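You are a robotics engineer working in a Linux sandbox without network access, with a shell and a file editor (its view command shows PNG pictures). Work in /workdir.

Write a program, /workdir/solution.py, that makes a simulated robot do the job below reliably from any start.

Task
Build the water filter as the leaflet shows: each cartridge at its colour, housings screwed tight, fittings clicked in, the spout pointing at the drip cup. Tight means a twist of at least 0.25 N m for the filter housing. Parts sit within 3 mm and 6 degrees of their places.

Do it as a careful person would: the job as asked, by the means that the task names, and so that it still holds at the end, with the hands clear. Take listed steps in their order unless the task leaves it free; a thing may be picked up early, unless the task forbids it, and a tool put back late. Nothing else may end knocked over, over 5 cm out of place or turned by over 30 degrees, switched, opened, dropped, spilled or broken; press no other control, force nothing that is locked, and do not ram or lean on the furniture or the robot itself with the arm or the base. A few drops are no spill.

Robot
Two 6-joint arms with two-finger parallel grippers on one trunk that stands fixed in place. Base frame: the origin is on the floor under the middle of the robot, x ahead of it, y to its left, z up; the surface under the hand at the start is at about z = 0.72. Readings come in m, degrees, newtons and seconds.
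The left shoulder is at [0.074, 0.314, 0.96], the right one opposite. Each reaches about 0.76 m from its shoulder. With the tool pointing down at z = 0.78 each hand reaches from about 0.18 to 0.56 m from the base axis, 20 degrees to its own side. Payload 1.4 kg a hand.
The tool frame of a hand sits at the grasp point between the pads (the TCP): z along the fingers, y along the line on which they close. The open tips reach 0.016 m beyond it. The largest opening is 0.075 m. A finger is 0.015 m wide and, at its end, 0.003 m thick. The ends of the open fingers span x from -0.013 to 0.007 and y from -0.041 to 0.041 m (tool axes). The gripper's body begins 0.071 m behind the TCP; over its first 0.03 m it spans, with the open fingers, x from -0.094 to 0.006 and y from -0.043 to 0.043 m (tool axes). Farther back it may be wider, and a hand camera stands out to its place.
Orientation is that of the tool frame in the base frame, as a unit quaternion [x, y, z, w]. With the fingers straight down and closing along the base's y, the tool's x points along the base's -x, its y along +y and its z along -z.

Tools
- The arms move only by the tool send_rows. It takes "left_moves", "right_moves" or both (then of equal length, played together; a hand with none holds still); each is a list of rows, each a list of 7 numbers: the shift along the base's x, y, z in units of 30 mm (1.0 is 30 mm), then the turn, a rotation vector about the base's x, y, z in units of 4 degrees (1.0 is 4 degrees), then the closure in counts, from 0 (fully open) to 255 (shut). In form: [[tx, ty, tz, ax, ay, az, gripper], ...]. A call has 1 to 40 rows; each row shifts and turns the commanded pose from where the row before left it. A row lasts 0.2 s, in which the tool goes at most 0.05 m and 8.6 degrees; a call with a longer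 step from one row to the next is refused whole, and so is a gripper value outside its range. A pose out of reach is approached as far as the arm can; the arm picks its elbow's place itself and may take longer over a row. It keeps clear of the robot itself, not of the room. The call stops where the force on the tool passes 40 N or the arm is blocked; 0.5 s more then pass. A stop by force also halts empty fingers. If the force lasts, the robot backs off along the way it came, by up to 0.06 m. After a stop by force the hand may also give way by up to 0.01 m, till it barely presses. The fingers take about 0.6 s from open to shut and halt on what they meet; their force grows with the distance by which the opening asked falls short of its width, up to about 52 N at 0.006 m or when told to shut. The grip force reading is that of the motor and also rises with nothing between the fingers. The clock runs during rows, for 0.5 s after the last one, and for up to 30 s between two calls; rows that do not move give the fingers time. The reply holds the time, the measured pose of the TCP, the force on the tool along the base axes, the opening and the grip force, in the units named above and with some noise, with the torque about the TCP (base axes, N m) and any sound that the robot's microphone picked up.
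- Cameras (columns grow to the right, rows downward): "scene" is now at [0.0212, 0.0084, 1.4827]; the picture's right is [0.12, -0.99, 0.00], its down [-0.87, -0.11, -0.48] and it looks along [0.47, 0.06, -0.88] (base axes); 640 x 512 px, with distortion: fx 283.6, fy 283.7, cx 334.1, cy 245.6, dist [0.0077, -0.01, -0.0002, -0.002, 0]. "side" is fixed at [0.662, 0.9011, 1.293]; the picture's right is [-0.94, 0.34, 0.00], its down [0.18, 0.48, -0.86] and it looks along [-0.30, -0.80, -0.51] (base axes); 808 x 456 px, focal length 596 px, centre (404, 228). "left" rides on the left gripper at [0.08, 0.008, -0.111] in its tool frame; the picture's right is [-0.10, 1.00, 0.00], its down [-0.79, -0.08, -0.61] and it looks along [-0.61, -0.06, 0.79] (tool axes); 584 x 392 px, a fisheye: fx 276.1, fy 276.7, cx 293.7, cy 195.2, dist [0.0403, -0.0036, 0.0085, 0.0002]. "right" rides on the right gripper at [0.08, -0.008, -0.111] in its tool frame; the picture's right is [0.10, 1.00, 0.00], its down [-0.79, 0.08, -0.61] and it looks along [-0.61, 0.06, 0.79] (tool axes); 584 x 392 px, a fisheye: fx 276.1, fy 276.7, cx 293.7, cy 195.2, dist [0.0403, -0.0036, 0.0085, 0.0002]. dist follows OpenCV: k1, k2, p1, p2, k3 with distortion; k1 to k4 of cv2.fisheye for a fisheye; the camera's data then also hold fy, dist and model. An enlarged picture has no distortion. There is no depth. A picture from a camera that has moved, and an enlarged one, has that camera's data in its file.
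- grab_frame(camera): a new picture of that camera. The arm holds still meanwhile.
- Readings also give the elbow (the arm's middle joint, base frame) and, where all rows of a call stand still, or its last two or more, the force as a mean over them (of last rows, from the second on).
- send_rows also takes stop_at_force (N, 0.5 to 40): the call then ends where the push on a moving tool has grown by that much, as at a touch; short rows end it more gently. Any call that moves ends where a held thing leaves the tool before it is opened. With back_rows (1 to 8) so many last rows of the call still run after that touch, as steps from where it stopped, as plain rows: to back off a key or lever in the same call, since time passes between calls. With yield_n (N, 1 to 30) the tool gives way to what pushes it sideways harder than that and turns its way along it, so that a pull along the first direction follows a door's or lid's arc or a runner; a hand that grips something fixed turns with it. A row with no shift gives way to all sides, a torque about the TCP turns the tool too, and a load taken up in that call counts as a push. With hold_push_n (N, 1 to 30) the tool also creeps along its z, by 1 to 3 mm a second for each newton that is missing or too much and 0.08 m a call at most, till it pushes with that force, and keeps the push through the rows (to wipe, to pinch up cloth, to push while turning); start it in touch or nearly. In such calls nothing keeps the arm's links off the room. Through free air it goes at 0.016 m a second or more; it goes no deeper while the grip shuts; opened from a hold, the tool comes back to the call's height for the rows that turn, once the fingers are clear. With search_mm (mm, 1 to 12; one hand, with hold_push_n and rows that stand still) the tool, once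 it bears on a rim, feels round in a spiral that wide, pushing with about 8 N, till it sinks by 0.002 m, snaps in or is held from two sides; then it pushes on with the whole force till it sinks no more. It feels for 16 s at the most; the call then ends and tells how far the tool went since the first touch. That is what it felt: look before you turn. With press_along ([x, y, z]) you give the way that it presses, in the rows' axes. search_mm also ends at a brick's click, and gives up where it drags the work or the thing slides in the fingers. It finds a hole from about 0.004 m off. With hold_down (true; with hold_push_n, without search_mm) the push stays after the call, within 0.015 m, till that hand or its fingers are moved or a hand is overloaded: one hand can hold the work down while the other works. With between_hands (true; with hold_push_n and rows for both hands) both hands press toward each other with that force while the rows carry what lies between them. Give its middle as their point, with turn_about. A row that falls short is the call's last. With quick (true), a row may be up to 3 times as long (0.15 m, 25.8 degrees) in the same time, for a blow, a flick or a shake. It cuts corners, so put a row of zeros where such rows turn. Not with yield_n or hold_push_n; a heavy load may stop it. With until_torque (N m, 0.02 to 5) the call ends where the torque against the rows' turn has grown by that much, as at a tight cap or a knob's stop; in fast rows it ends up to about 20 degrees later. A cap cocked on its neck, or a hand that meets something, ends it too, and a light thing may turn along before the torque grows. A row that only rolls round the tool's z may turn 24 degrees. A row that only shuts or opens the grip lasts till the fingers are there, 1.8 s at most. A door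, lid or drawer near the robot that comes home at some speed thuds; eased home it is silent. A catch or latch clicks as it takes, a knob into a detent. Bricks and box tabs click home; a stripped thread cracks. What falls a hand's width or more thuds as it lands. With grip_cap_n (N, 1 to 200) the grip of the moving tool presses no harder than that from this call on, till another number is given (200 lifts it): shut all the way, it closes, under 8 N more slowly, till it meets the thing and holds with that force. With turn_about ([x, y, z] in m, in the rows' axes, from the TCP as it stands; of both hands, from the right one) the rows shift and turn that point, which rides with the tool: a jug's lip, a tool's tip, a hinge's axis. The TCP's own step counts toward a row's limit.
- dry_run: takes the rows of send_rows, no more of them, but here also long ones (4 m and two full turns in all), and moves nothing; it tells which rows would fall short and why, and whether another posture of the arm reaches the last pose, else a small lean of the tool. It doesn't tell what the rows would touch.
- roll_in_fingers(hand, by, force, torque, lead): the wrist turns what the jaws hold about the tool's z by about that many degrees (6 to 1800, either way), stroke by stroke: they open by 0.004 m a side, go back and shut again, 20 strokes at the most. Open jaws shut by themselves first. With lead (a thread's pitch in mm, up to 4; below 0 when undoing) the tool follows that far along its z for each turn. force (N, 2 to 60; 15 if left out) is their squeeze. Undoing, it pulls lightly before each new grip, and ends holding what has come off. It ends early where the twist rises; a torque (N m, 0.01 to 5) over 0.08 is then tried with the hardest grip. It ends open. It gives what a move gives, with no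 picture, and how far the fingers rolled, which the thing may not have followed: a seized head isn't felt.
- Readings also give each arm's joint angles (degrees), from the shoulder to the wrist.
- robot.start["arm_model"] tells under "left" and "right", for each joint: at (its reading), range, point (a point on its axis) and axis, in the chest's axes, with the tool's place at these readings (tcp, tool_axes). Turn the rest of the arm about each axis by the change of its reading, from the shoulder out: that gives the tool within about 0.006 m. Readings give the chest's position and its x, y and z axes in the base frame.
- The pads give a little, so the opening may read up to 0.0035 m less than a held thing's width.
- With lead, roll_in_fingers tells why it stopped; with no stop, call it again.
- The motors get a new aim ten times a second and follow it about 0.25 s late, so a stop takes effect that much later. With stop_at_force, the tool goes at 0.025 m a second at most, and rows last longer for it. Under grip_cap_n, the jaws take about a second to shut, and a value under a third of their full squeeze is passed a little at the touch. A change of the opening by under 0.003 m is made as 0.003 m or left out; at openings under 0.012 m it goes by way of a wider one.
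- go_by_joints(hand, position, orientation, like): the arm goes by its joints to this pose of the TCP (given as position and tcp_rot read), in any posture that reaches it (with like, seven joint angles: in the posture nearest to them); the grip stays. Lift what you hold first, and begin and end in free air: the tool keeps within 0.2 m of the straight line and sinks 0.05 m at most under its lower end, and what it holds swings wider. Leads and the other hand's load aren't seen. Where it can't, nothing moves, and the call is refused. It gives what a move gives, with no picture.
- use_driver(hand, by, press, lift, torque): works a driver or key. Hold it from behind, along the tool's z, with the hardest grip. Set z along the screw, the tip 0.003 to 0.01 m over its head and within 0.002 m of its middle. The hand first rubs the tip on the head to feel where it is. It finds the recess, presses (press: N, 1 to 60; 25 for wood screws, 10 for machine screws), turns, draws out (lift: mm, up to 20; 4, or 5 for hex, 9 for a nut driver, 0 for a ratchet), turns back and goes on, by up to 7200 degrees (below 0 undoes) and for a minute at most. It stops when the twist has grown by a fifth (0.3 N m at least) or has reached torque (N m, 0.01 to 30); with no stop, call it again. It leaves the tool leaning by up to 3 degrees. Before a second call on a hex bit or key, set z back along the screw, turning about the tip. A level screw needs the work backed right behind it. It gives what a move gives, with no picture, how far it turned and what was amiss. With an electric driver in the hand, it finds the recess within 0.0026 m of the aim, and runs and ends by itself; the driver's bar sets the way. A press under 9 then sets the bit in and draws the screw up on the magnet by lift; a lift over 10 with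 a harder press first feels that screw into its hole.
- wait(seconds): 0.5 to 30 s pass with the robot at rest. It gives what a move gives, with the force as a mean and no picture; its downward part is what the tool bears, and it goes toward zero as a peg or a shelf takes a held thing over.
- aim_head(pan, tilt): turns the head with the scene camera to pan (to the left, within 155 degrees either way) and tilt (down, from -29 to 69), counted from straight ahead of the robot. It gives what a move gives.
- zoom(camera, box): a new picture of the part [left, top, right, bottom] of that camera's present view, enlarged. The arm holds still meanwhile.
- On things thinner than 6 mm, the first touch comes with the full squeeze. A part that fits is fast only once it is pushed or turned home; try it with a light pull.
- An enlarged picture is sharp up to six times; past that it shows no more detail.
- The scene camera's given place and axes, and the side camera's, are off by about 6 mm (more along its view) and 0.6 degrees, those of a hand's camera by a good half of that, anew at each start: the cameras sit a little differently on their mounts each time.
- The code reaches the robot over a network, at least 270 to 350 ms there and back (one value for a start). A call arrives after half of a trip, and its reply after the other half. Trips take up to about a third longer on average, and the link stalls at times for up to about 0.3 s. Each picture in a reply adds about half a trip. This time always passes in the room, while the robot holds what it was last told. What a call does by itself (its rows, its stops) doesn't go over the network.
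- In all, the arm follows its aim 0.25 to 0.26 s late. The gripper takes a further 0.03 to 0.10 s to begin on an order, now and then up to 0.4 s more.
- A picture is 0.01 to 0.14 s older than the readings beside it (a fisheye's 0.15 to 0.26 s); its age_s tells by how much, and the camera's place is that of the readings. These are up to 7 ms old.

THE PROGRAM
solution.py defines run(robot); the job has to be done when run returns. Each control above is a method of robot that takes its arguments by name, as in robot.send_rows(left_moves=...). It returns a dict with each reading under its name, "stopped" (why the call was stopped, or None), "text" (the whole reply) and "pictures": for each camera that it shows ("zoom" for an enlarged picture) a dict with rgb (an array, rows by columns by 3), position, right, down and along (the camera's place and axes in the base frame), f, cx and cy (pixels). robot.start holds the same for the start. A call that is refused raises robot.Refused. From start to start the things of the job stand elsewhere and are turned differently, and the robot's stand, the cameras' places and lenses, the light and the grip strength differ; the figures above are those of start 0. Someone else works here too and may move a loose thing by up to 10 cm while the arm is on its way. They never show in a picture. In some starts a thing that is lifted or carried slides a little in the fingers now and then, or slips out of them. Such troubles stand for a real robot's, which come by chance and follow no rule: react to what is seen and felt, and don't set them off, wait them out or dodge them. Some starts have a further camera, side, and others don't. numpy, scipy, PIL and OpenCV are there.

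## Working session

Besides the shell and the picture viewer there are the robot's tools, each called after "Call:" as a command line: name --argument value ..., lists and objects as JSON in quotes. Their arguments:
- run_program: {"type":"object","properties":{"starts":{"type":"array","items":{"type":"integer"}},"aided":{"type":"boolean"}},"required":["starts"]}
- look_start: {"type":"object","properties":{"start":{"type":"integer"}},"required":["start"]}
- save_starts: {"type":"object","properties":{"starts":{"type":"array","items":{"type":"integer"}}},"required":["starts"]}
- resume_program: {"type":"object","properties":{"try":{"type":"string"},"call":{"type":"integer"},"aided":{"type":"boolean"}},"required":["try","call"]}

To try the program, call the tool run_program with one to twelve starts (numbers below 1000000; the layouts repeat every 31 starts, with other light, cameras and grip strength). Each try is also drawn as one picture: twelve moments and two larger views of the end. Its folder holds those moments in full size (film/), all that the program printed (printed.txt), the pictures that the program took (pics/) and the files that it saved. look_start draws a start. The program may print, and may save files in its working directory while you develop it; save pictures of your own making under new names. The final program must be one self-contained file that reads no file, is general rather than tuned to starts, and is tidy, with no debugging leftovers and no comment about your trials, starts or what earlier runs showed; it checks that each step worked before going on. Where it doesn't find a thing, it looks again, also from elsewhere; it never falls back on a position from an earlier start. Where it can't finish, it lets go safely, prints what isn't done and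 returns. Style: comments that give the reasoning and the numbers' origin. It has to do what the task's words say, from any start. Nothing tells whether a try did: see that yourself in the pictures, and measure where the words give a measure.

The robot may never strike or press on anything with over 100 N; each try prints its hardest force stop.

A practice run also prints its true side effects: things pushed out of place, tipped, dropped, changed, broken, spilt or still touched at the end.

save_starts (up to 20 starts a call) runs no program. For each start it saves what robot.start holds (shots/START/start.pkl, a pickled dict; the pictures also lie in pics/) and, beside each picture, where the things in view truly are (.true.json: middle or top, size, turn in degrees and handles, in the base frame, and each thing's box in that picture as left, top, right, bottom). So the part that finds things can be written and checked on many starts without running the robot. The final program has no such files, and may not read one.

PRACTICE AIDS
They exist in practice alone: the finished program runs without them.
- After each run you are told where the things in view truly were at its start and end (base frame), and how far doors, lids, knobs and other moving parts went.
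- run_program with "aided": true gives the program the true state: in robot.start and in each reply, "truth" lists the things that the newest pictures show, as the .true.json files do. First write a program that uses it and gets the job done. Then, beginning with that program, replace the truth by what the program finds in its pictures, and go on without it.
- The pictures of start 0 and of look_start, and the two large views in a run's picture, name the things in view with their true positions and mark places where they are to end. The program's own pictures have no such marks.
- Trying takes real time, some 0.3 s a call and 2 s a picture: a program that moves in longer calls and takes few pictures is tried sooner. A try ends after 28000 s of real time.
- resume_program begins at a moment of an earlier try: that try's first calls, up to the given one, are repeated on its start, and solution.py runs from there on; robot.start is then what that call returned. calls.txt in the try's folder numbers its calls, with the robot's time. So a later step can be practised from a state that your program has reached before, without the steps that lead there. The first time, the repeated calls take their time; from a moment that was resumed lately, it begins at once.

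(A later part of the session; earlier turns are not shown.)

```bash
cd /workdir && cat src/e_arm.py src/f_world.py
```

```text
from d_shapes import *

# ----------------------------------------------------------------------------------------------
# One arm: its calibration, its camera and its motion
# ----------------------------------------------------------------------------------------------
OPEN = 0.075
# Corners of a finger (tool frame, mm, y from its pad), to blank it out of pictures.
FINGER = np.array([[6, 0, 17], [-8, 0, 17], [6, 4, 17], [-8, 4, 17], [-39, 0, -19], [9, 0, -54], [9, 21, -44],
                   [-60, 0, -40], [-50, 20, -42]])
# How far a joint's aim must lead it before it moves; the shoulder's grows with the weight on it.
DEAD_BAND = np.array([0.22, 0.45, 0.55, 0.55, 0.5, 0.45]) * DEG
DEAD_BAND_PER_NM = np.array([0, 0.05, 0.02, 0, 0, 0]) * DEG
# What the readings miss, with the size to expect: joint offsets, sag per N m, gear play, the place
# of the arm's foot, and the place of the hand on the wrist.
OFFSET, SAG, PLAY, FOOT, WRIST = (slice(6 * k, 6 * k + 6) for k in range(5))
ERROR_MEAN = np.r_[np.zeros(6), [0, .05, .03, .25, .3, .05], [.2, .05, .03, .04, .09, .05], np.zeros(12)] * DEG
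ERROR_SIZE = np.r_[np.array([1, .7, 1, 2, 2, 2, .01, .04, .15, .25, .3, .2] + [.04] * 6) * DEG,
                   [4 * MM] * 3, [.7 * DEG] * 3, [.7 * MM] * 3, [.3 * DEG] * 3]


def camera_pose(picture):
    axes = np.array([picture["right"], picture["down"], picture["along"]]).T
    return pose(Rotation.from_matrix(axes).as_matrix(), picture["position"])


def about(point, origin):
    """Matrix that restates a nudge about `origin` as a nudge about `point`."""
    M = np.eye(6)
    M[:3, 3:] = -skew(point - origin)
    return M


class Arm:
    """Poses are true ones in the room unless they are called nominal; q are the motors' angles."""

    def __init__(self, robot, hand):
        self.robot, self.hand = robot, hand
        start = robot.start
        model = start["arm_model"][hand]
        tool = pose(Rotation.from_matrix(np.array(model["tool_axes"]).T).as_matrix(),
                    np.add(model["tcp"], start["chest position"]))
        self.lens = {k: start["pictures"][hand][k] for k in ("f", "fy", "cx", "cy", "dist")}
        self.frame = np.array(start["pictures"][hand]["rgb"].shape[1::-1])
        self.nominal_mount = inv(tool) @ camera_pose(start["pictures"][hand])
        self.mount = self.nominal_mount         # the camera in the tool frame
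        self.error, self.error_cov = ERROR_MEAN.copy(), np.diag(ERROR_SIZE ** 2)
        self.aim = backward(hand, tool)
        self.closure = 0.0
        self.side = np.zeros(6)         # the side of its play that each gear rests on
        self.q = self.aim
        self.heard = ""
        self.held, self.in_hand = None, np.eye(4)       # the thing in the fingers, in the tool frame
        self.read(start)

    # ---- what the readings say

    def read(self, reply):
        """Takes in a reply. The joint readings are coarse, so the tool's pose refines them."""
        hand, s = self.hand, SIDE[self.hand]
        a = reply[hand + "_joint angles"]
        q = np.array([-s * a[0], a[1], a[3] - 90, a[4], s * (a[5] - 90), -s * a[6]]) * DEG
        T = pose(Rotation.from_quat(reply[hand + "_tcp_rot"]).as_matrix(), reply[hand + "_position"])
        weights = 1 / np.r_[[0.1 * MM] * 3, [0.06 * DEG] * 3, [0.04 * DEG] * 6]
        rows = np.vstack([jacobian(hand, q, T[:3, 3]), np.eye(6)]) * weights[:, None]
        q += np.linalg.lstsq(rows, np.r_[difference(T, forward(hand, q)), np.zeros(6)] * weights)[0]
        self.side = np.clip(self.side - (q - self.q) / (0.25 * DEG), -1, 1)
        self.q = q
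        self.force = np.array(reply[hand + "_force"])
        self.torque = np.array(reply[hand + "_ft_torque"])
        self.opening = reply[hand + "_opening"]
        self.squeeze = reply[hand + "_finger_force"]

    def slack(self, q, side):
        """How far each link stands from its motor."""
        e = self.error
        return e[OFFSET] + e[SAG] * weight_torques(self.hand, q) + e[PLAY] * side

    @property
    def foot(self):
        there = pose(None, waist(self.hand))
        return nudged(there, self.error[FOOT]) @ inv(there)

    @property
    def wrist(self):
        return nudged(np.eye(4), self.error[WRIST])

    def tcp_at(self, q, side=0):
        return self.foot @ forward(self.hand, q + self.slack(q, side)) @ self.wrist

    @property
    def tcp(self):
        return self.tcp_at(self.q, self.side)

    def links_for(self, T):
        return backward(self.hand, inv(self.foot) @ T @ inv(self.wrist))

    @property
    def usual_slack(self):
        return self.slack(np.array([0, 20, 0, 50, 0, 0]) * DEG, 0)

    def joints_for(self, T):
        """Motor angles for a stack of poses, good to a few tenths of a degree."""
        return self.links_for(T) - self.usual_slack

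    def exact_joints_for(self, T, side=0):
        links = self.links_for(T)
        return links - self.slack(links - self.error[OFFSET], side)

    def error_jacobian(self, q, side, point):
        """Nudge about a point that each error gives to what the hand sees."""
        links = q + self.slack(q, side)
        J = jacobian(self.hand, links, apply(inv(self.foot), point))
        T = self.foot @ forward(self.hand, links)
        return np.hstack([J, J * weight_torques(self.hand, q), J * side, about(point, waist(self.hand)),
                          about(point, T[:3, 3]) @ np.kron(np.eye(2), T[:3, :3])])

    def doubt(self, point):
        """Covariance of where this hand's camera sees a thing at a point."""
        J = self.error_jacobian(self.q, self.side, point)
        M = about(point, self.tcp[:3, 3])
        return J @ self.error_cov @ J.T + M @ spread(0.5 * MM, 0.15 * DEG) @ M.T

    # ---- the camera

    def window(self, points):
        """The box of the fisheye picture whose enlargement covers the points."""
        c = apply(inv(self.tcp @ self.mount), points)
        xy = np.clip(c[:, :2] / np.maximum(c[:, 2:], 0.02), -1.7, 1.7)
        low, high = xy.min(0), xy.max(0)
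        middle, half = (low + high) / 2, max((high - low).max() / 2, 0.18)
        lens = self.lens
        K = np.array([[lens["f"], 0, lens["cx"]], [0, lens["fy"], lens["cy"]], [0, 0, 1]])
        dist = np.array(lens["dist"], float)
        # The enlargement is the square round the undistorted box, so a flat box sets it. One that
        # is held back by the picture's edge is widened until the square takes everything in.
        for _ in range(12):
            ends = cv2.fisheye.distortPoints(np.array([[middle - [half, 0], middle + [half, 0]]]), K, dist)[0]
            left, right = np.clip(ends[:, 0], [0, 40], [self.frame[0] - 40, self.frame[0]])
            row = np.clip(ends[:, 1].mean(), 10, self.frame[1] - 10)
            got = cv2.fisheye.undistortPoints(np.array([[[left, row], [right, row]]]), K, dist)[0]
            if got[:, 1].mean() - (got[1, 0] - got[0, 0]) / 2 < low[1] + 0.02:
                break
            half *= 1.1
        return [float(v) for v in (left, row - 10, right, row + 10)]

    def shoot(self, points):
        """An enlarged picture that takes in the points."""
        picture = self.robot.zoom(camera=self.hand, box=self.window(points))["pictures"]["zoom"]
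        q = backward(self.hand, camera_pose(picture) @ inv(self.nominal_mount))
        view = View(picture, self.tcp_at(q, self.side) @ self.mount)
        view.q, view.side = q, self.side
        for k in (1, -1):
            corners = (FINGER * [1, k, 1] + Y * k * self.opening / 2 / MM) * MM
            pixels = view.project(apply(view.T @ inv(self.mount), corners))
            cv2.fillConvexPoly(view.free, cv2.convexHull(pixels.astype(np.int32)), 0)
        view.free = cv2.erode(view.free, np.ones((7, 7), np.uint8))
        return view

    def find_fingers(self):
        """Where the camera sits on the hand, from a picture of the open fingers."""
        view = self.shoot(apply(self.tcp, [[0, -.065, -.03], [0, .065, -.03], [0, 0, .025]]))
        view.free[:] = 1
        tcp = view.T @ inv(self.nominal_mount)
        M = about(tcp[:3, 3], view.eye)
        found = fit(view, finger_shape(self.opening), tcp, M @ spread(3.5 * MM, 0.4 * DEG) @ M.T)
        if found.support > 0.75:
            self.mount = inv(found.T) @ view.T
        return found.support > 0.75

    # ---- motion

    def send(self, aims, **options):
        """Sends the motors through a list of aims. Returns why it stopped early, if it did."""
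        for first in range(0, len(aims), 40):
            part = np.array([self.aim] + list(aims[first:first + 40]))
            T = forward(self.hand, part)
            rows = [[*(difference(b, a) / np.repeat([30 * MM, 4 * DEG], 3)).tolist(), self.closure]
                    for a, b in zip(T, T[1:])]
            reply = self.robot.send_rows(**{self.hand + "_moves": rows}, **options)
            self.read(reply)
            self.aim = part[-1]
            self.heard += reply["text"]
            if reply["stopped"] or "out of reach" in reply["text"]:
                self.aim = self.q       # a call that ends early leaves the aim where the arm is
                return reply["stopped"] or "out of reach"
        return None

    def paced(self, corners, speed):
        """Aims along a joint path that starts and ends gently, at most `speed` (m/s) fast."""
        corners = np.array([self.aim] + list(corners))
        fine = np.concatenate([np.linspace(a, b, 12, endpoint=False) for a, b in zip(corners, corners[1:])]
                              + [corners[-1:]])
        T = forward(self.hand, fine)
        shift = np.linalg.norm(np.diff(T[:, :3, 3], axis=0), axis=1)
        turn = Rotation.from_matrix(T[1:, :3, :3] @ T[:-1, :3, :3].transpose(0, 2, 1)).magnitude()
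        # A row lasts 0.2 s and may go 0.05 m and 8.6 degrees.
        rows = np.r_[0, np.cumsum(np.maximum(shift / (0.2 * speed), turn / min(7 * DEG, speed * 0.75)) + 1e-9)]
        steps = np.ones(int(np.ceil(rows[-1])) + (2 if rows[-1] > 2 else 0))
        if len(steps) > 4:
            steps[[0, 1, -2, -1]] = 0.33, 0.67, 0.67, 0.33
        marks = np.cumsum(steps) / steps.sum() * rows[-1]
        return np.stack([np.interp(marks, rows, fine[:, j]) for j in range(6)], 1)

    def dead_band(self, q):
        return DEAD_BAND + DEAD_BAND_PER_NM * np.abs(weight_torques(self.hand, q))

    def follow(self, corners, speed=0.18, **options):
        """Goes through joint angles, each aim led by the friction that its joint has to overcome."""
        aims, lead, before = [], self.aim - self.q, self.q
        for q in corners:
            way, band = q - before, self.dead_band(q)
            wanted = np.sign(way) * band
            lead = lead + (wanted - lead) * np.clip(np.abs(way) / (0.15 * DEG), 0, 1)
            if not aims:
                aims.append(before + lead)
            aims.append(q + lead)
            before = q
        return self.send(self.paced(aims, speed), **options)

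    def line(self, T, start=None):
        """Joint angles along the straight way to a pose."""
        start = self.tcp if start is None else start
        d = difference(T, start)
        n = int(max(norm(d[:3]) / 0.015, norm(d[3:]) / (5 * DEG))) + 1
        side = -np.sign(self.exact_joints_for(T) - self.q)
        return [self.exact_joints_for(nudged(start, d * k / n), side) for k in range(1, n + 1)]

    def glide(self, T, speed=0.08, **options):
        return self.follow(self.line(T), speed, **options)

    def settle(self, T, point=None, tolerance=(0.6 * MM, 0.6 * MM, 1.0 * MM), turn=1.0 * DEG, tries=8):
        """Nudges the joints until a point (tool frame) lies where pose T would put it.

        The joints stick and slip by some tenths of a degree, so each round moves only the few that
        do the most good, and the turn is allowed to stay a little off."""
        point = np.zeros(3) if point is None else point
        scale = np.r_[tolerance, [turn] * 3]
        for attempt in range(tries + 1):
            now = self.tcp
            miss = np.r_[apply(T, point) - apply(now, point), difference(T, now)[3:]] / scale
            if np.abs(miss).max() < 1 or attempt == tries:
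                return np.abs(miss).max() < 1
            J = jacobian(self.hand, self.q, apply(now, point)) / scale[:, None]
            lead, band = self.aim - self.q, self.dead_band(self.q)
            best = None
            for mask in range(1, 64):
                used = (mask >> np.arange(6)) & 1 > 0
                way = np.zeros(6)
                way[used] = np.linalg.lstsq(J[:, used], miss)[0]
                scatter = np.where(way * lead > 0, 0.1, 0.16) * DEG * used
                cost = norm(miss - J @ way) ** 2 + norm(J * scatter) ** 2 * 0.25
                if best is None or cost < best[0]:
                    best = cost, way
            way = best[1]
            push = np.maximum(np.sign(way) * lead, 0.65 * band)
            self.send([np.where(way != 0, self.q + way + np.sign(way) * push, self.q + 0.6 * lead)])

    def grip(self, width, **options):
        """Asks for an opening and waits for the fingers."""
        self.closure = float(np.clip(255 * (1 - width / OPEN), 0, 255))
        return self.send([self.aim], **options)


def calibrate(arm, sightings, base, base_free):
    """Fits the arm's errors so that all its sightings of the base agree. Returns the base's pose,
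    which is fitted along (flat on the table) if it is free."""
    flat = -np.eye(6)[:, [0, 1, 5]] * base_free
    for _ in range(4):
        total = np.diag(np.r_[ERROR_SIZE, 0.1, 0.1, 0.5] ** -2.0)
        pull = np.r_[(ERROR_MEAN - arm.error) / ERROR_SIZE ** 2, np.zeros(3)]
        for q, side, seen, cov in sightings:
            tcp = arm.tcp_at(q, side)
            miss = difference(tcp @ arm.mount @ seen, base)
            J = np.hstack([arm.error_jacobian(q, side, base[:3, 3]), flat])
            M = about(base[:3, 3], tcp[:3, 3])
            weight = np.linalg.inv(cov + M @ spread(0.4 * MM, 0.1 * DEG) @ M.T)
            total += J.T @ weight @ J
            pull -= J.T @ weight @ miss
        step = np.linalg.solve(total, pull)
        arm.error = arm.error + step[:-3]
        base = nudged(base, -flat @ step[-3:])
    arm.error_cov = np.linalg.inv(total)[:-3, :-3]
    return base
from e_arm import *
from scipy.sparse.csgraph import dijkstra

# ----------------------------------------------------------------------------------------------
# What stands where, and ways for an arm that keep clear of it
# ----------------------------------------------------------------------------------------------
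# The hand as balls (tool frame, mm): centre, radius, and the gap to other things at which it starts
# to feel cramped. Fingertips are placed by sight; the body's shape and place are known less well.
FINGER_BALLS = np.array([[x, y, z, r, margin] for z, xs, y, r, margin in (
    (14.5, (-5.5, 3.5), 1.5, 1.5, 2), (6, (-12, -4, 4), 2.2, 2.2, 2.5), (-6, (-22, -10, 3), 4, 4, 3),
    (-21, (-33, -16, 1), 7, 7, 4), (-38, (-48, -26, -4), 12, 12, 5), (-57, (-84, -58, -32, -6), 14, 14, 6))
    for x in xs])
BODY_BALLS = np.array([[x, y, -72, 17, 7] for x in (-80, -45, -10) for y in (-31, 0, 31)]
                      + [[-44, 0, z, 31, 9] for z in (-105, -135, -165)]
                      + [[-84, 0, -97, 18, 9], [-100, 0, -170, 37, 10], [5, 0, -127, 15, 8], [38, 0, -127, 14, 8],
                         [83, -9, -124, 24, 8], [83, 9, -124, 24, 8]])
# Balls of 40 mm along the links, as shares of the way from one joint to the next.
LINK_BALLS = [(1, 0.6), (2, 0), (2, 0.25), (2, 0.5), (2, 0.75), (3, 0), (3, 0.6)]
RADII, MARGINS = np.r_[FINGER_BALLS, FINGER_BALLS, BODY_BALLS, [[0, 0, 0, 40, 12]] * len(LINK_BALLS)][:, 3:].T * MM
FAR = 0.08      # gaps wider than this are all the same


def balls(arm, q, opening):
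    """The tool's poses and the centres of the arm's balls for a stack of motor angles."""
    T, places, _ = chain(arm.hand, q + arm.usual_slack)
    finger = FINGER_BALLS[:, :3] * MM + Y * np.broadcast_to(opening, len(q))[:, None, None] / 2
    body = np.broadcast_to(BODY_BALLS[:, :3] * MM, (len(q), len(BODY_BALLS), 3))
    hand = np.concatenate([finger, finger * [1, -1, 1], body], 1) @ T[:, :3, :3].transpose(0, 2, 1)
    links = np.stack([places[:, j] + share * (places[:, j + 1] - places[:, j]) for j, share in LINK_BALLS], 1)
    return arm.foot @ T, apply(arm.foot, np.concatenate([hand + T[:, None, :3, 3], links], 1))


def joint_room(q):
    """How far the joints are from the ends of their ranges; negative if out of reach."""
    return np.nan_to_num(np.minimum(q - LOW, HIGH - q), nan=-1.0).min(-1)


class Thing:
    def __init__(self, kind, T):
        self.kind, self.shape, self.T = kind, kind.shape, T

    @property
    def centre(self):
        return apply(self.T, self.shape.centre)

    @property
    def corners(self):
        return apply(self.T, self.shape.corners)


def obstacle(low, high, T=np.eye(4)):
    """A plain box (m)."""
    shape = Shape()
    shape.box(np.divide(low, MM), np.divide(high, MM))
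    return Thing(Kind("obstacle", shape.close(), []), T)


class World:
    def __init__(self):
        self.things = []
        self.screens = []       # parts of the room that can hide things
        self.room = [obstacle((-1, -1, 0), (2, 2, TABLE)), obstacle((-0.1, -0.45, 0.79), (0.165, 0.45, 0.845))]
        # Each arm waits folded up on its own side while the other works.
        self.idle = {hand: obstacle((0, 0.31 * -s - 0.08, 1.0), (0.33, 0.31 * -s + 0.08, 1.4))
                     for hand, s in SIDE.items()}

    def distances(self, points, things):
        flat = points.reshape(-1, 3)
        nearest = np.full(len(flat), FAR)
        x, y, z = np.ascontiguousarray(flat.T)
        for thing in things:
            corners = thing.corners
            low, high = corners.min(0) - FAR, corners.max(0) + FAR
            near = np.flatnonzero((z < high[2]) & (x > low[0]) & (x < high[0]) & (y > low[1]) & (y < high[1]))
            if len(near):
                nearest[near] = np.minimum(nearest[near], thing.shape.distance(apply(inv(thing.T), flat[near])))
        return nearest.reshape(points.shape[:-1])

    def ease(self, arm, q, opening):
        """Gaps round the arm and what it holds, in units of the gap that feels cramped: one row for
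        each posture, one column for each ball."""
        T, centres = balls(arm, q, opening)
        things = [t for t in self.things if t is not arm.held] + self.room + self.screens + [self.idle[arm.hand]]
        ease = (self.distances(centres, things) - RADII) / MARGINS
        if arm.held is None:
            return ease
        skin = arm.held.shape.skin
        skin = apply(arm.in_hand, skin[::len(skin) // 60 + 1, :3])
        load = self.distances(skin @ T[:, :3, :3].transpose(0, 2, 1) + T[:, None, :3, 3], things)
        return np.hstack([ease, load / (7 * MM)])

    def stance_costs(self, arm, T, opening, rise):
        """How awkward it is to bring the hand straight down by `rise` to each of a stack of poses."""
        opening, rise = np.broadcast_to(opening, len(T)), np.broadcast_to(rise, len(T))
        q = np.stack([arm.joints_for(poses(T[:, :3, :3], T[:, :3, 3] + Z * share * rise[:, None]))
                      for share in (0, 0.5, 1)])
        room = joint_room(q).min(0)
        cost = np.where(room > 1.5 * DEG, np.exp(-np.maximum(room, 0) / (7 * DEG)), np.inf)
        tips = np.r_[MARGINS < 3.5 * MM]
        for level, weight in zip(q, (1, 0.3, 0.3)):
            live = np.flatnonzero(np.isfinite(cost))
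            if len(live):
                ease = self.ease(arm, level[live], opening[live])[:, :len(tips)]
                tip, body = ease[:, tips].min(1), ease[:, ~tips].min(1)
                cost[live] += np.where((tip > 0) & (body > 0.3), weight * (np.exp(-tip) + 3 * np.exp(-body)), np.inf)
        return cost

    def route(self, arm, goal):
        """Joint angles that lead to the goal, one straight leg after another; None if none is found.

        The legs of a random road map are checked only when the shortest way wants them."""
        draw = np.random.default_rng(1)
        levers = np.array([0.45, 0.45, 0.4, 0.25, 0.2, 0.1])
        ends = np.array([arm.q, goal])
        tight = self.ease(arm, ends, arm.opening).min(1)

        def leg_cost(a, b):
            span = norm((nodes[a] - nodes[b]) * levers)
            along = np.linspace(0, 1, int(span / 0.012) + 3)
            ease = self.ease(arm, nodes[a] + along[:, None] * (nodes[b] - nodes[a]), arm.opening).min(1)
            # A moving arm strays from its path, so it needs wide gaps, save where it starts and ends.
            needed = np.full(len(along), 1.6)
            for end, way in ((a, along), (b, 1 - along)):
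                if end < 2:
                    needed = np.minimum(needed, tight[end] - 0.3 + way * span / 0.03)
            return np.inf if np.any(ease < needed) else 0.1 + span * (1 + 20 * np.exp(-ease).mean())

        for count in (20, 60, 150):
            raised = [arm.joints_for(shifted(T, Z * up - back * unit((T[:3, 3] - waist(arm.hand)) * [1, 1, 0])))
                      for T in map(arm.tcp_at, ends) for up in (0.04, 0.09, 0.15) for back in (0, 0.4 * up, up)]
            blend = ends[0] + draw.uniform(0, 1, (8 * count, 1)) * (ends[1] - ends[0])
            blend += draw.normal([0, -10, 0, 0, 0, 0], np.sqrt(count) * np.array([3, 4, 4, 4, 3, 3]), blend.shape) * DEG
            nodes = np.vstack([raised, blend])
            nodes = nodes[joint_room(nodes) > 2 * DEG]
            nodes = np.vstack([ends, nodes[self.ease(arm, nodes, arm.opening).min(1) > 2.2][:count + 18]])
            costs = 0.1 + np.linalg.norm((nodes[:, None] - nodes) * levers, axis=2)
            checked = set()
            while len(checked) < 400:
                total, before = dijkstra(np.where(np.isfinite(costs), costs, 0), indices=1, return_predecessors=True)
                if not np.isfinite(total[0]):
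                    break
                path = [0]
                while path[-1] != 1:
                    path.append(before[path[-1]])
                fresh = [leg for leg in zip(path, path[1:]) if frozenset(leg) not in checked]
                if not fresh:
                    return nodes[path[1:]]
                for a, b in fresh:
                    checked.add(frozenset((a, b)))
                    costs[a, b] = costs[b, a] = leg_cost(a, b)
        return None
```

```bash
cd /workdir && cat src/h_hands.py dev/hooks.py dev/aid.py dev/build.py dev/off.py dev/fits.py dev/x4.py dev/x5.py
```

```text
from f_world import *

# ----------------------------------------------------------------------------------------------
# Looking, picking up and putting down
# ----------------------------------------------------------------------------------------------
SPARE = 14 * MM     # the fingers come and go this much wider than the thing


class Trouble(Exception):
    """A step did not work; the thing is looked for and the step tried again."""


def note(*words):
    pass


class Hands:
    def __init__(self, robot):
        self.robot = robot
        self.arms = {hand: Arm(robot, hand) for hand in SIDE}
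        self.world = World()
        self.base = None
        self.mounted = []       # things that ride on the base
        self.active = None

    # ---- moving

    def go(self, arm, q, speed=0.2):
        if self.active not in (None, arm):
            self.park(self.active)
        self.active = arm
        legs = self.world.route(arm, q)
        if legs is None:
            raise Trouble("no free way")
        for leg in legs:
            stopped = arm.follow([leg], speed)
            if stopped:
                raise Trouble(stopped)

    def park(self, arm):
        self.go(arm, arm.joints_for(pose(attitude(0, 25 * DEG), [0.25, 0.3 * SIDE[arm.hand], 1.03])))
        self.active = None

    def lower(self, arm, T, point=None, step=25 * MM):
        """Down to a pose in steps, each of which takes out what the one before strayed sideways."""
        point = np.zeros(3) if point is None else point
        drop = (apply(arm.tcp, point) - apply(T, point))[2]
        count = max(1, int(np.ceil(drop / step)))
        for k in reversed(range(count)):
            stopped = arm.glide(shifted(T, Z * drop * k / count), 0.06)
            if stopped:
                raise Trouble(stopped)

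    def lift(self, arm, rise):
        while joint_room(arm.joints_for(shifted(arm.tcp, Z * rise))) < 0 < rise:
            rise -= 5 * MM
        stopped = arm.glide(shifted(arm.tcp, Z * rise), 0.06)
        if stopped:
            raise Trouble(stopped)

    # ---- looking

    def shoot(self, arm, points):
        view = arm.shoot(points)
        if arm.held:
            arm.held.T = view.T @ inv(arm.mount) @ arm.in_hand
        return view

    def frame(self, arm, *things):
        """A picture that takes in the things."""
        if arm.held:
            arm.held.T = arm.tcp @ arm.in_hand
        return self.shoot(arm, np.vstack([t.centre + 1.2 * (t.corners - t.centre) for t in things]))

    def locate(self, view, thing, cov, T=None):
        """Fits a thing in a view, leaving out the edges that other things hide."""
        view.covers = [(t.shape, t.T, 1.5 * MM) for t in self.world.things + self.world.screens if t is not thing]
        return fit(view, thing.shape, thing.T if T is None else T, cov)

    def see_base(self, arm, view):
        """Places the base, and what rides on it, as this hand sees it now."""
        cov = arm.doubt(self.base.T[:3, 3]) + spread([2 * MM, 2 * MM, MM], [0, 0, DEG])
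        found = self.locate(view, self.base, cov)
        note("base", found, self.base.T)
        if found.support < 0.5:
            raise Trouble("the base is not where it was")
        change = found.T @ inv(self.base.T)
        for thing in [self.base] + self.mounted:
            thing.T = change @ thing.T

    def see_held(self, arm, view):
        """Measures how the thing sits in the fingers: it may have slid or tipped between the pads."""
        thing, tcp = arm.held, view.T @ inv(arm.mount)
        M = about(thing.T[:3, 3], apply(tcp, TIP)) @ np.kron(np.eye(2), tcp[:3, :3])
        found = self.locate(view, thing, M @ spread(np.array([3, 0.7, 3]) * MM, np.array([1, 4, 1]) * DEG) @ M.T)
        note("held", found, thing.T)
        if found.support < 0.45:
            raise Trouble("it is not seen in the fingers")
        thing.T, arm.in_hand = found.T, inv(tcp) @ found.T

    # ---- choosing grips

    def rise_for(self, thing, T, tcp):
        """How far the hand has to come down from above: fingertips and thing clear of each other."""
        top = apply(T, thing.shape.corners)[:, 2].max()
        return np.maximum(top + 25 * MM - tcp[..., 2, 3], 35 * MM)

    def grip_costs(self, arm, thing, T, rise=0.0, allowed=True):
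        """For each grip of a thing at pose T: what its best turn costs, and which turn that is."""
        kind, before = thing.kind, thing.T
        costs = np.full((len(kind.grips), len(kind.turns)), np.inf)
        chosen = np.flatnonzero(np.broadcast_to(allowed, len(costs)))
        if len(chosen):
            tcp = (T @ kind.turns @ np.array([kind.grips[k].T for k in chosen])[:, None]).reshape(-1, 4, 4)
            opening = np.repeat([min(kind.grips[k].width + SPARE, OPEN) for k in chosen], len(kind.turns))
            thing.T = T
            costs[chosen] = self.world.stance_costs(
                arm, tcp, opening, np.maximum(self.rise_for(thing, T, tcp), rise)).reshape(len(chosen), -1)
            thing.T = before
        return costs.min(1), costs.argmin(1)

    def direct_plan(self, thing, T, rise):
        """The cheapest (cost, arm, grip, turn) that takes a thing from where it is to pose T."""
        plans = []
        for arm in self.arms.values():
            here, turn = self.grip_costs(arm, thing, thing.T)
            cost = here + self.grip_costs(arm, thing, T, rise, np.isfinite(here))[0]
            cost += [grip.cost for grip in thing.kind.grips]
            k = int(np.argmin(cost))
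            plans.append((cost[k], arm, thing.kind.grips[k], turn[k]))
        return min(plans, key=lambda plan: plan[0])

    # ---- picking up and bringing

    def pick(self, arm, thing, grip, turn):
        relative = thing.kind.turns[turn] @ grip.T
        rise = self.rise_for(thing, thing.T, thing.T @ relative)
        self.go(arm, arm.joints_for(shifted(thing.T @ relative, Z * rise)))
        arm.grip(min(grip.width + SPARE, OPEN))
        view = self.frame(arm, thing)
        found = self.locate(view, thing, arm.doubt(thing.T[:3, 3]) + spread([4 * MM, 4 * MM, MM], [DEG, DEG, 4 * DEG]))
        note("pick", found, thing.T)
        if found.support < 0.5:
            raise Trouble("it is not where it was")
        thing.T = found.T
        goal = thing.T @ relative
        arm.glide(shifted(goal, Z * rise))
        self.lower(arm, shifted(goal, Z * 6 * MM))
        arm.settle(goal, TIP, (0.8 * MM,) * 3)
        arm.grip(0, grip_cap_n=thing.kind.squeeze)
        note("grip", arm.opening / MM, arm.squeeze, difference(arm.tcp, goal))
        if not -6 * MM < arm.opening - grip.width < 3 * MM:
            raise Trouble("the fingers did not close on it")
        arm.held, arm.in_hand = thing, inv(arm.tcp) @ thing.T
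        self.width = grip.width
        self.lift(arm, 40 * MM)

    def bring(self, arm, T, rise):
        """Carries the held thing to `rise` above pose T. Returns the turn about its z that suits best."""
        thing = arm.held
        tcp = T @ thing.kind.turns @ inv(arm.in_hand)
        arm.held, thing.T = None, T
        costs = self.world.stance_costs(arm, tcp, min(self.width + SPARE, OPEN), rise)
        arm.held = thing
        k = int(np.argmin(costs))
        if not np.isfinite(costs[k]):
            raise Trouble("it can't be put there with this grip")
        self.go(arm, arm.joints_for(shifted(tcp[k], Z * rise)), 0.15)
        return thing.kind.turns[k]

    def let_go(self, arm):
        thing, arm.held = arm.held, None
        thing.T = arm.tcp @ arm.in_hand
        arm.grip(min(self.width + SPARE, OPEN))
        self.lift(arm, self.rise_for(thing, thing.T, arm.tcp))
import pickle, time, os, sys, glob, traceback
np.set_printoptions(precision=2, suppress=True, linewidth=200)
cv2.setNumThreads(1)
U6=np.repeat([MM,DEG],3)
def dump(name,obj): pickle.dump(obj,open(name+'.pkl','wb'))
def pack(view): return dict(pic=dict(rgb=view.rgb,f=view.f,cx=view.centre[0]+.5,cy=view.centre[1]+.5),T=view.T)
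class Spy:
    calls=0;t=0;log=[];pics=0
    def __init__(s,robot): s._r=robot;s.start=robot.start;s.Refused=robot.Refused
    def __getattr__(s,n):
        f=getattr(s._r,n)
        def g(**k):
            r=f(**k);Spy.calls+=1;Spy.t=r.get('time_s',Spy.t)
            if n=='send_rows' and (r['stopped'] or 'out of reach' in r['text'] or 'sound' in r or 'heard' in r['text']):
                note('REPLY',r['stopped'],{a:b for a,b in r.items() if not a.startswith(('left_','right_','chest','head','time','text','pictures','stopped','truth'))})
            return r
        return g
def note(*w):
    w=list(w)
    if len(w)>2 and isinstance(w[1],Fit):
        f=w[1];w[1:3]=['sup %.2f n %d sh %.2f'%(f.support,f.count,f.share),difference(f.T,w[2])/U6]
    w=[round(float(x),2) if isinstance(x,(float,np.floating)) else x for x in w]
    if w[0]=='grip': w[-1]=w[-1]/U6
    print('#%d %.0fs'%(Spy.calls,Spy.t),*w,file=open('notes.txt','a'))
_read=Arm.read
def _r(self,reply):
    _read(self,reply);self.reply=reply
Arm.read=_r
_send=Arm.send
def _s(self,aims,**k):
    a0,q0=self.aim,self.q;r=_send(self,aims,**k);pickle.dump(dict(call=Spy.calls,hand=self.hand,aim0=a0,q0=q0,aims=np.array(aims),aim=self.aim,q=self.q,force=self.force,torque=self.torque,opening=self.opening,squeeze=self.squeeze,held=self.held and self.held.kind.name,who=sys._getframe(1).f_code.co_name,stop=r),open('moves.pkl','ab'));return r
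Arm.send=_s
_vi=View.__init__
def _v(self,p,T): _vi(self,p,T);self.key=(p.get('position'),p.get('along'),p['f'])
View.__init__=_v
_locate=Hands.locate
def _l(self,view,thing,cov,T=None):
    f=_locate(self,view,thing,cov,T)
    if not hasattr(view,'marked'): view.marked=view.rgb[...,::-1].copy();view.marked[view.free==0]//=2;view.call=Spy.calls
    pickle.dump(dict(call=view.call,kind=thing.kind.name,viewT=view.T,f=view.f,key=view.key,free=np.packbits(view.free[::2,::2]),T0=thing.T if T is None else T,cov=cov,T=f.T,sup=f.support,who=sys._getframe(1).f_code.co_name,covers=[(t.kind.name,t.T) for t in self.world.things if t is not thing]),open('fits.pkl','ab'))
    o=Outline(view,thing.shape,f.T,most=1000)
    if o.count:
        gap,clear=o.match(2*o.grain)
        for u,g,c in zip(o.pixels,gap,clear): cv2.circle(view.marked,tuple((u*16).astype(int).tolist()),16,(0,255,0) if abs(g)<1.2*o.grain and c>.25 else (255,0,255),-1,cv2.LINE_AA,4)
    os.makedirs('fits',exist_ok=True);cv2.imwrite('fits/%04d.jpg'%view.call,view.marked)
    return f
Hands.locate=_l
class _P(pickle.Pickler):
    def persistent_id(s,o):
        if isinstance(o,Spy): return 'robot'
        if isinstance(o,Kind) and o.name in KINDS_BY_NAME: return 'K'+o.name
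        if isinstance(o,Shape):
            for k in KINDS_BY_NAME.values():
                if k.shape is o: return 'S'+k.name
        if isinstance(o,type) and o.__name__ in globals() and globals()[o.__name__] is o and o.__module__==Arm.__module__: return 'C'+o.__name__
KINDS_BY_NAME={k.name:k for k in [v for v in list(globals().values()) if isinstance(v,Kind)]+CARTRIDGES}
def checkpoint(job,tag):
    for a in job.arms.values(): a.reply=None;a.heard=''
    with open('ck_%s.pkl'%tag,'wb') as f: _P(f).dump((Spy.calls,job))
    print('checkpoint',tag,'call',Spy.calls)
def restore(robot,path):
    class U(pickle.Unpickler):
        def persistent_load(s,p): return robot if p=='robot' else globals()[p[1:]] if p[0]=='C' else KINDS_BY_NAME[p[1:]] if p[0]=='K' else KINDS_BY_NAME[p[1:]].shape
    Spy.calls,job=U(open(glob.glob('/workdir/runs/'+path)[0],'rb')).load();return job
def rel(job,thing,seat): 
    T=inv(job.base.T@seat)@thing.T;return np.r_[T[:3,3]/MM,T[:2,2]/DEG]
def see_both(job,arm,at,r=.075):
    arm.held.T=arm.tcp@arm.in_hand;c=apply(job.base.T,at)
    v=job.shoot(arm,np.vstack([arm.held.corners,c+r*np.array([X,-X,Y,-Y])]));job.see_held(arm,v);job.see_base(arm,v)
def see_seated(job,arm,thing,seat,r=.075,cov=None):
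    c=(job.base.T@seat)[:3,3];thing.T=job.base.T@seat
    v=job.shoot(arm,np.vstack([thing.corners,c+r*np.array([X,-X,Y,-Y])]));job.see_base(arm,v)
    f=job.locate(v,thing,spread(np.array([2,2,8])*MM,6*DEG) if cov is None else cov,job.base.T@seat);thing.T=f.T;note('seated',f.support,f.count,rel(job,thing,seat))
def put(job,thing,seat,entry,release,mate=None,go=True):
    entry*=MM;release*=MM;end=shifted(seat,Z*release);rise=entry-release+.025
    cost,arm,grip,turn=job.direct_plan(thing,job.base.T@end,rise);note('PLAN',thing.kind.name,cost,arm.hand,thing.kind.grips.index(grip),turn)
    if not np.isfinite(cost): raise Trouble('no plan')
    job.pick(arm,thing,grip,turn);job.see_held(arm,job.frame(arm,thing))
    S=job.bring(arm,job.base.T@end,rise);aim=[seat]
    goal=lambda up: shifted(job.base.T@aim[0]@S,job.base.T[:3,2]*up)@inv(arm.in_hand)
    def look():
        arm.held.T=arm.tcp@arm.in_hand;c=apply(job.base.T,seat[:3,3]*[1,1,0]+[0,0,.036])
        v=job.shoot(arm,np.vstack([arm.held.corners,c+.07*np.array([X,-X,Y,-Y])]));job.see_held(arm,v);job.see_base(arm,v)
        if mate:
            f=job.locate(v,mate,spread(np.array([1,1,.5])*MM,.7*DEG));note('mate',f,mate.T);mate.T=f.T
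            top=apply(inv(job.base.T)@f.T,[0,0,mate.shape.corners[:,2].max()]);aim[0]=pose(seat[:3,:3],[top[0],top[1],seat[2,3]])
        note('rel',rel(job,thing,seat),(aim[0]-seat)[:2,3]/MM)
    def state(tag): thing.T=arm.tcp@arm.in_hand;r=rel(job,thing,aim[0]);note(tag,r,arm.force);return r[2]*MM
    look();job.lower(arm,goal(entry+.005))
    for attempt in range(4):
        arm.settle(goal(entry+.004),arm.in_hand[:3,3],(1*MM,1*MM,2*MM));look();p=arm.in_hand[:3,3]
        ok=arm.settle(goal(entry+.001),p,(.45*MM,.45*MM,1*MM));h=state('settled %d'%ok)
        if release>=entry: break
        for k in range(3):
            arm.settle(goal(entry-.005),p,(.5*MM,.5*MM,1.5*MM),1.5*DEG,1);h=state(' nudge')
            if h<entry-.0035: break
        if h<entry-.0035: break
        arm.glide(goal(entry+.005))
    else: raise Trouble('stuck')
    while h>release+.002 and release<entry:
        r=arm.glide(goal(max(release,h-.02)),.04);h0,h=h,state(' at')
        if h>h0-.001: break
    if release<entry: look()
    if go:
        job.let_go(arm);see_seated(job,arm,thing,seat);job.mounted.append(thing)
    return arm
at=lambda x,y,z,yaw=0: pose(spin(2,yaw*DEG),np.array([x,y,z])*MM)
def candidates(arm,B,n,rng,far=.45,zs=(.95,1.03),box=((.2,.48),(-.08,.3))):
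    h=arm.hand;s=SIDE[h];cand=[]
    for _ in range(40):
        N=2000
        p=np.stack([rng.uniform(*box[0],N),rng.uniform(*box[1],N)*s,rng.uniform(*zs,N)],1);d=p-waist(h)
        T=poses(attitude(np.arctan2(d[:,1],d[:,0])+rng.uniform(-70,70,N)*DEG,rng.uniform(-15,50,N)*DEG,rng.uniform(-70,70,N)*DEG),p);q=arm.joints_for(T)
        C=T@arm.mount;c=np.einsum('nji,nj->ni',C[:,:3,:3],B-C[:,:3,3]);_,pl,_=chain(h,np.nan_to_num(q))
        ok=np.all(q>LOW+6*DEG,1)&np.all(q<HIGH-6*DEG,1)&(c[:,2]>0)&(abs(c[:,0]/c[:,2])<.6)&(c[:,1]/c[:,2]>-.9)&(c[:,1]/c[:,2]<-.25)&(C[:,2,3]>.94)&(np.linalg.norm(c,axis=1)<far)&(pl[:,4,1]>-.34)&(C[:,1,3]>-.38)
        cand+=list(q[ok])
        if len(cand)>n: break
    return cand[:n]
def aided_start(robot):
    job=Hands(robot);W=job.world;truth=robot.start['truth']
    up=lambda x,y,z,yaw=0: pose(spin(2,yaw*DEG),[x,y,z])
    for t in truth:
        k=[k for n,k in KINDS_BY_NAME.items() if n in t['name']][0];x,y,z=t['centre']
        if t['tilt']>30:
            R=spin(2,(t['yaw']-90*(k is NIPPLE))*DEG)@spin(1,np.pi/2);T=pose(R,np.array([x,y,z])-R@[0,0,.012 if k is NIPPLE else .065])
        else: T=up(x,y,TABLE,t['yaw'])@k.rests[0]
        W.things.append(Thing(k,T))
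    job.base=W.things[0]
    W.things+=[Thing(RACK,up(.326,.071,TABLE,-81)),Thing(BLOCK,up(.422,-.229,TABLE,-.6)),Thing(SPOUT,up(.422,-.228,TABLE+.0255,89.6))]
    R=spin(2,-104*DEG)@spin(1,np.pi/2);W.things.append(Thing(KNOB,pose(R,np.array([.576,-.246,.734])-R@[0,0,.012])))
    W.room+=[obstacle((-1,-1,0),(2,-.47,2)),obstacle((.78,-1,0),(2,2,2)),obstacle((.3,.48,0),(.6,.9,.80))]
    W.screens=[obstacle((0,-.215,0),(.02,.215,.305),pose(spin(1,28*DEG),[.605,.03,TABLE])),obstacle((0,-.215,0),(.02,.215,.305),pose(spin(1,28*DEG),[.605,.69,TABLE]))]
    base=job.base.T;B=base[:3,3]+[0,0,.03];corners=apply(base,[[x,y,.03] for x in (-.16,.16) for y in (-.1,.1)])
    for h,arm in job.arms.items(): arm.follow([arm.joints_for(pose(attitude(0,25*DEG),[.25,.3*SIDE[h],1.03]))])
    for h,arm in job.arms.items():
        print('fingers',arm.find_fingers())
        S=[];rng=np.random.default_rng(1);cand=candidates(arm,B,150,rng)
        Js=[arm.error_jacobian(q,np.zeros(6),B)/np.r_[[.6*MM]*3,[.15*DEG]*3][:,None]*ERROR_SIZE for q in cand];H=np.eye(30);chosen=[]
        for _ in range(8):
            k=int(np.argmax([np.linalg.slogdet(H+J.T@J)[1] for J in Js]));H+=Js[k].T@Js[k];chosen.append(cand[k])
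        while chosen:
            q=chosen.pop(int(np.argmin([norm(c-arm.q) for c in chosen])))
            arm.follow([q],.25)
            v=arm.shoot(corners);f=fit(v,BASE.shape,base,arm.doubt(base[:3,3])*2);note('cal',f,base)
            if f.support>.6: S.append((v.q,v.side,inv(v.T)@f.T,f.cov));calibrate(arm,S,base,False)
        job.park(arm)
    return job
"""build.py [experiment.py|-] : concatenates src/*.py into solution.py; with an argument adds dev hooks"""
import sys,glob,re
parts=[]
for f in sorted(glob.glob('/workdir/src/*.py')):
    t=re.sub(r'^from [a-z]_\w+ import \*\n','',open(f).read(),flags=re.M).strip('\n')
    parts.append(t)
for f in sys.argv[1:2]:
    parts.append(open('/workdir/dev/hooks.py').read())
    if f!='-': parts.append(open(f).read())
open('/workdir/solution.py','w').write('\n\n\n'.join(parts)+'\n')
compile(open('/workdir/solution.py').read(),'solution.py','exec')
"offline: from off import *  -> names of solution.py; job=restore(None,'013_start0/ck_cal.pkl')"
import sys;sys.path[:0]=['/workdir/dev']
exec(compile(open('/workdir/solution.py').read(),'solution.py','exec'),globals())
from sheet import sheet
def note(*w):
    w=list(w)
    if len(w)>2 and isinstance(w[1],Fit):
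        f=w[1];w[1:3]=['sup %.2f n %d sh %.2f'%(f.support,f.count,f.share),difference(f.T,w[2])/U6]
    print(*w)

import json
def records(path):
    out=[]
    for f in sorted(glob.glob('/workdir/runs/'+path)):
        with open(f,'rb') as h:
            while 1:
                try: out.append(dict(pickle.load(h),run=os.path.dirname(f)))
                except EOFError: break
    return out
_js={}
def view_of(r):
    if r['run'] not in _js: _js[r['run']]=[(f,json.load(open(f))) for f in glob.glob(r['run']+'/pics/*zoom.json')]
    f,j=min(_js[r['run']],key=lambda x:norm(np.subtract(x[1]['position'],r['key'][0]))*100+norm(np.subtract(x[1]['along'],r['key'][1]))*10+abs(x[1]['f']-r['key'][2])*.01)
    v=View(dict(j,rgb=cv2.imread(f[:-4]+'png')[...,::-1].copy()),r['viewT']);v.free=np.kron(np.unpackbits(r['free'])[:292*292].reshape(292,292),np.ones((2,2),np.uint8))
    v.covers=[(KINDS_BY_NAME[k].shape,T,1.5*MM) for k,T in r['covers'] if k in KINDS_BY_NAME];return v
import sys,glob;sys.path[:0]=['/workdir/dev']
from sheet import *
run=sorted(glob.glob('/workdir/runs/'+sys.argv[1]+'*'))[0];fs=sorted(glob.glob(run+'/fits/*.jpg'))
sel=[f for f in fs if any(int(a.split('-')[0])<=int(f[-8:-4])<=int(a.split('-')[-1]) for a in sys.argv[4:])] if len(sys.argv)>4 else fs
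sheet(sel,'/workdir/pics/s.png',int(sys.argv[2]),int(sys.argv[3]))
def run(robot):
    robot=Spy(robot);job=restore(robot,'016_start0/ck_rings.pkl');of=lambda k:[t for t in job.world.things if t.kind is k]
    for x,k in zip(COLLAR_X,CARTRIDGES): put(job,of(k)[0],at(x,COLLAR_Y,DECK),24.6,2)
    checkpoint(job,'carts')
    for x,k,t in zip(COLLAR_X,CARTRIDGES,of(DISC)[::-1]): put(job,t,at(x,COLLAR_Y,DECK+CAP_TOP),10,2,of(k)[0])
    checkpoint(job,'discs')
def run(robot):
    robot=Spy(robot);job=restore(robot,'016_start0/ck_rings.pkl');arm=job.arms['left']
    job.go(arm,arm.joints_for(pose(attitude(-30*DEG,55*DEG),[.5,.08,.87])));D={}
    def rec(tag,aims): arm.send(aims);D.setdefault(tag,[]).append((arm.aim,arm.q,np.array(arm.reply['left_joint angles']),arm.force,arm.torque,arm.reply['left_position']));dump('D',D)
    for j,step in ((4,.12),(0,.06),(3,.12),(1,.12),(2,.12)):
        rec('j%d'%j,[arm.q])
        for k in range(20): rec('j%d'%j,[arm.aim+np.eye(6)[j]*step*DEG])
    s=np.array([1,-1,1,-1,-1,1])*DEG
    rng=np.random.default_rng(0);c=arm.aim.copy();band=arm.dead_band(arm.q)*np.sign(s)
    for k in range(12):
        a=c+rng.uniform(-.7,.7,6)*DEG
        rec('dither',[a+band*A for A in (1.9,1.9,-1.7,-1.7,1.5,1.5,-1.3,-1.3,1.15,1.15,-1,-1,.85,.85,-.7,-.7,0)])
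    for k in range(12):
        a=c+rng.uniform(-.7,.7,6)*DEG
        rec('fast',[a+band*A for A in (3,-2.8,2.6,-2.4,2.2,-2,1.8,-1.6,1.4,-1.2,1,-.5,0)])
    for k in range(12):
        a=c+rng.uniform(-.7,.7,6)*DEG
        rec('oneside',[a+s*A for A in (-3,-3,-3,-2,-1.2,-.6,-.2,0)])
```

View /workdir/start0/pics/000_scene.png

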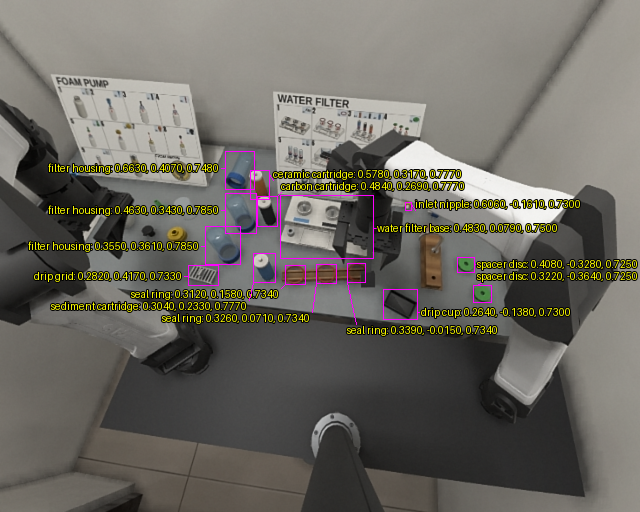

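```bash
cd /workdir; ls pics | head -80; tail -5 runs/017_start0/calls.txt; sed -n '275,285p' runs/017_start0/calls.txt | cut -c1-200; ls runs/017_start0
```

```text
leaf.png
s.png
s1.png
s2.png
sheet0.png
sheet18.png
sheet27.png
sheet9.png
347 484.6 s send_rows
348 485.6 s send_rows
349 487.4 s send_rows
350 489.4 s send_rows
351 489.7 s zoom
275 381.6 s send_rows
276 383.8 s send_rows
277 384.1 s zoom
278 385.5 s send_rows
279 388.3 s send_rows
280 388.6 s zoom
281 391.7 s send_rows
282 394.1 s send_rows
283 395.1 s send_rows
284 395.4 s zoom
285 396.6 s send_rows
calls.txt
ck_carts.pkl
film
film.png
fits
fits.pkl
moves.pkl
notes.txt
pics
printed.txt
solution.py
```

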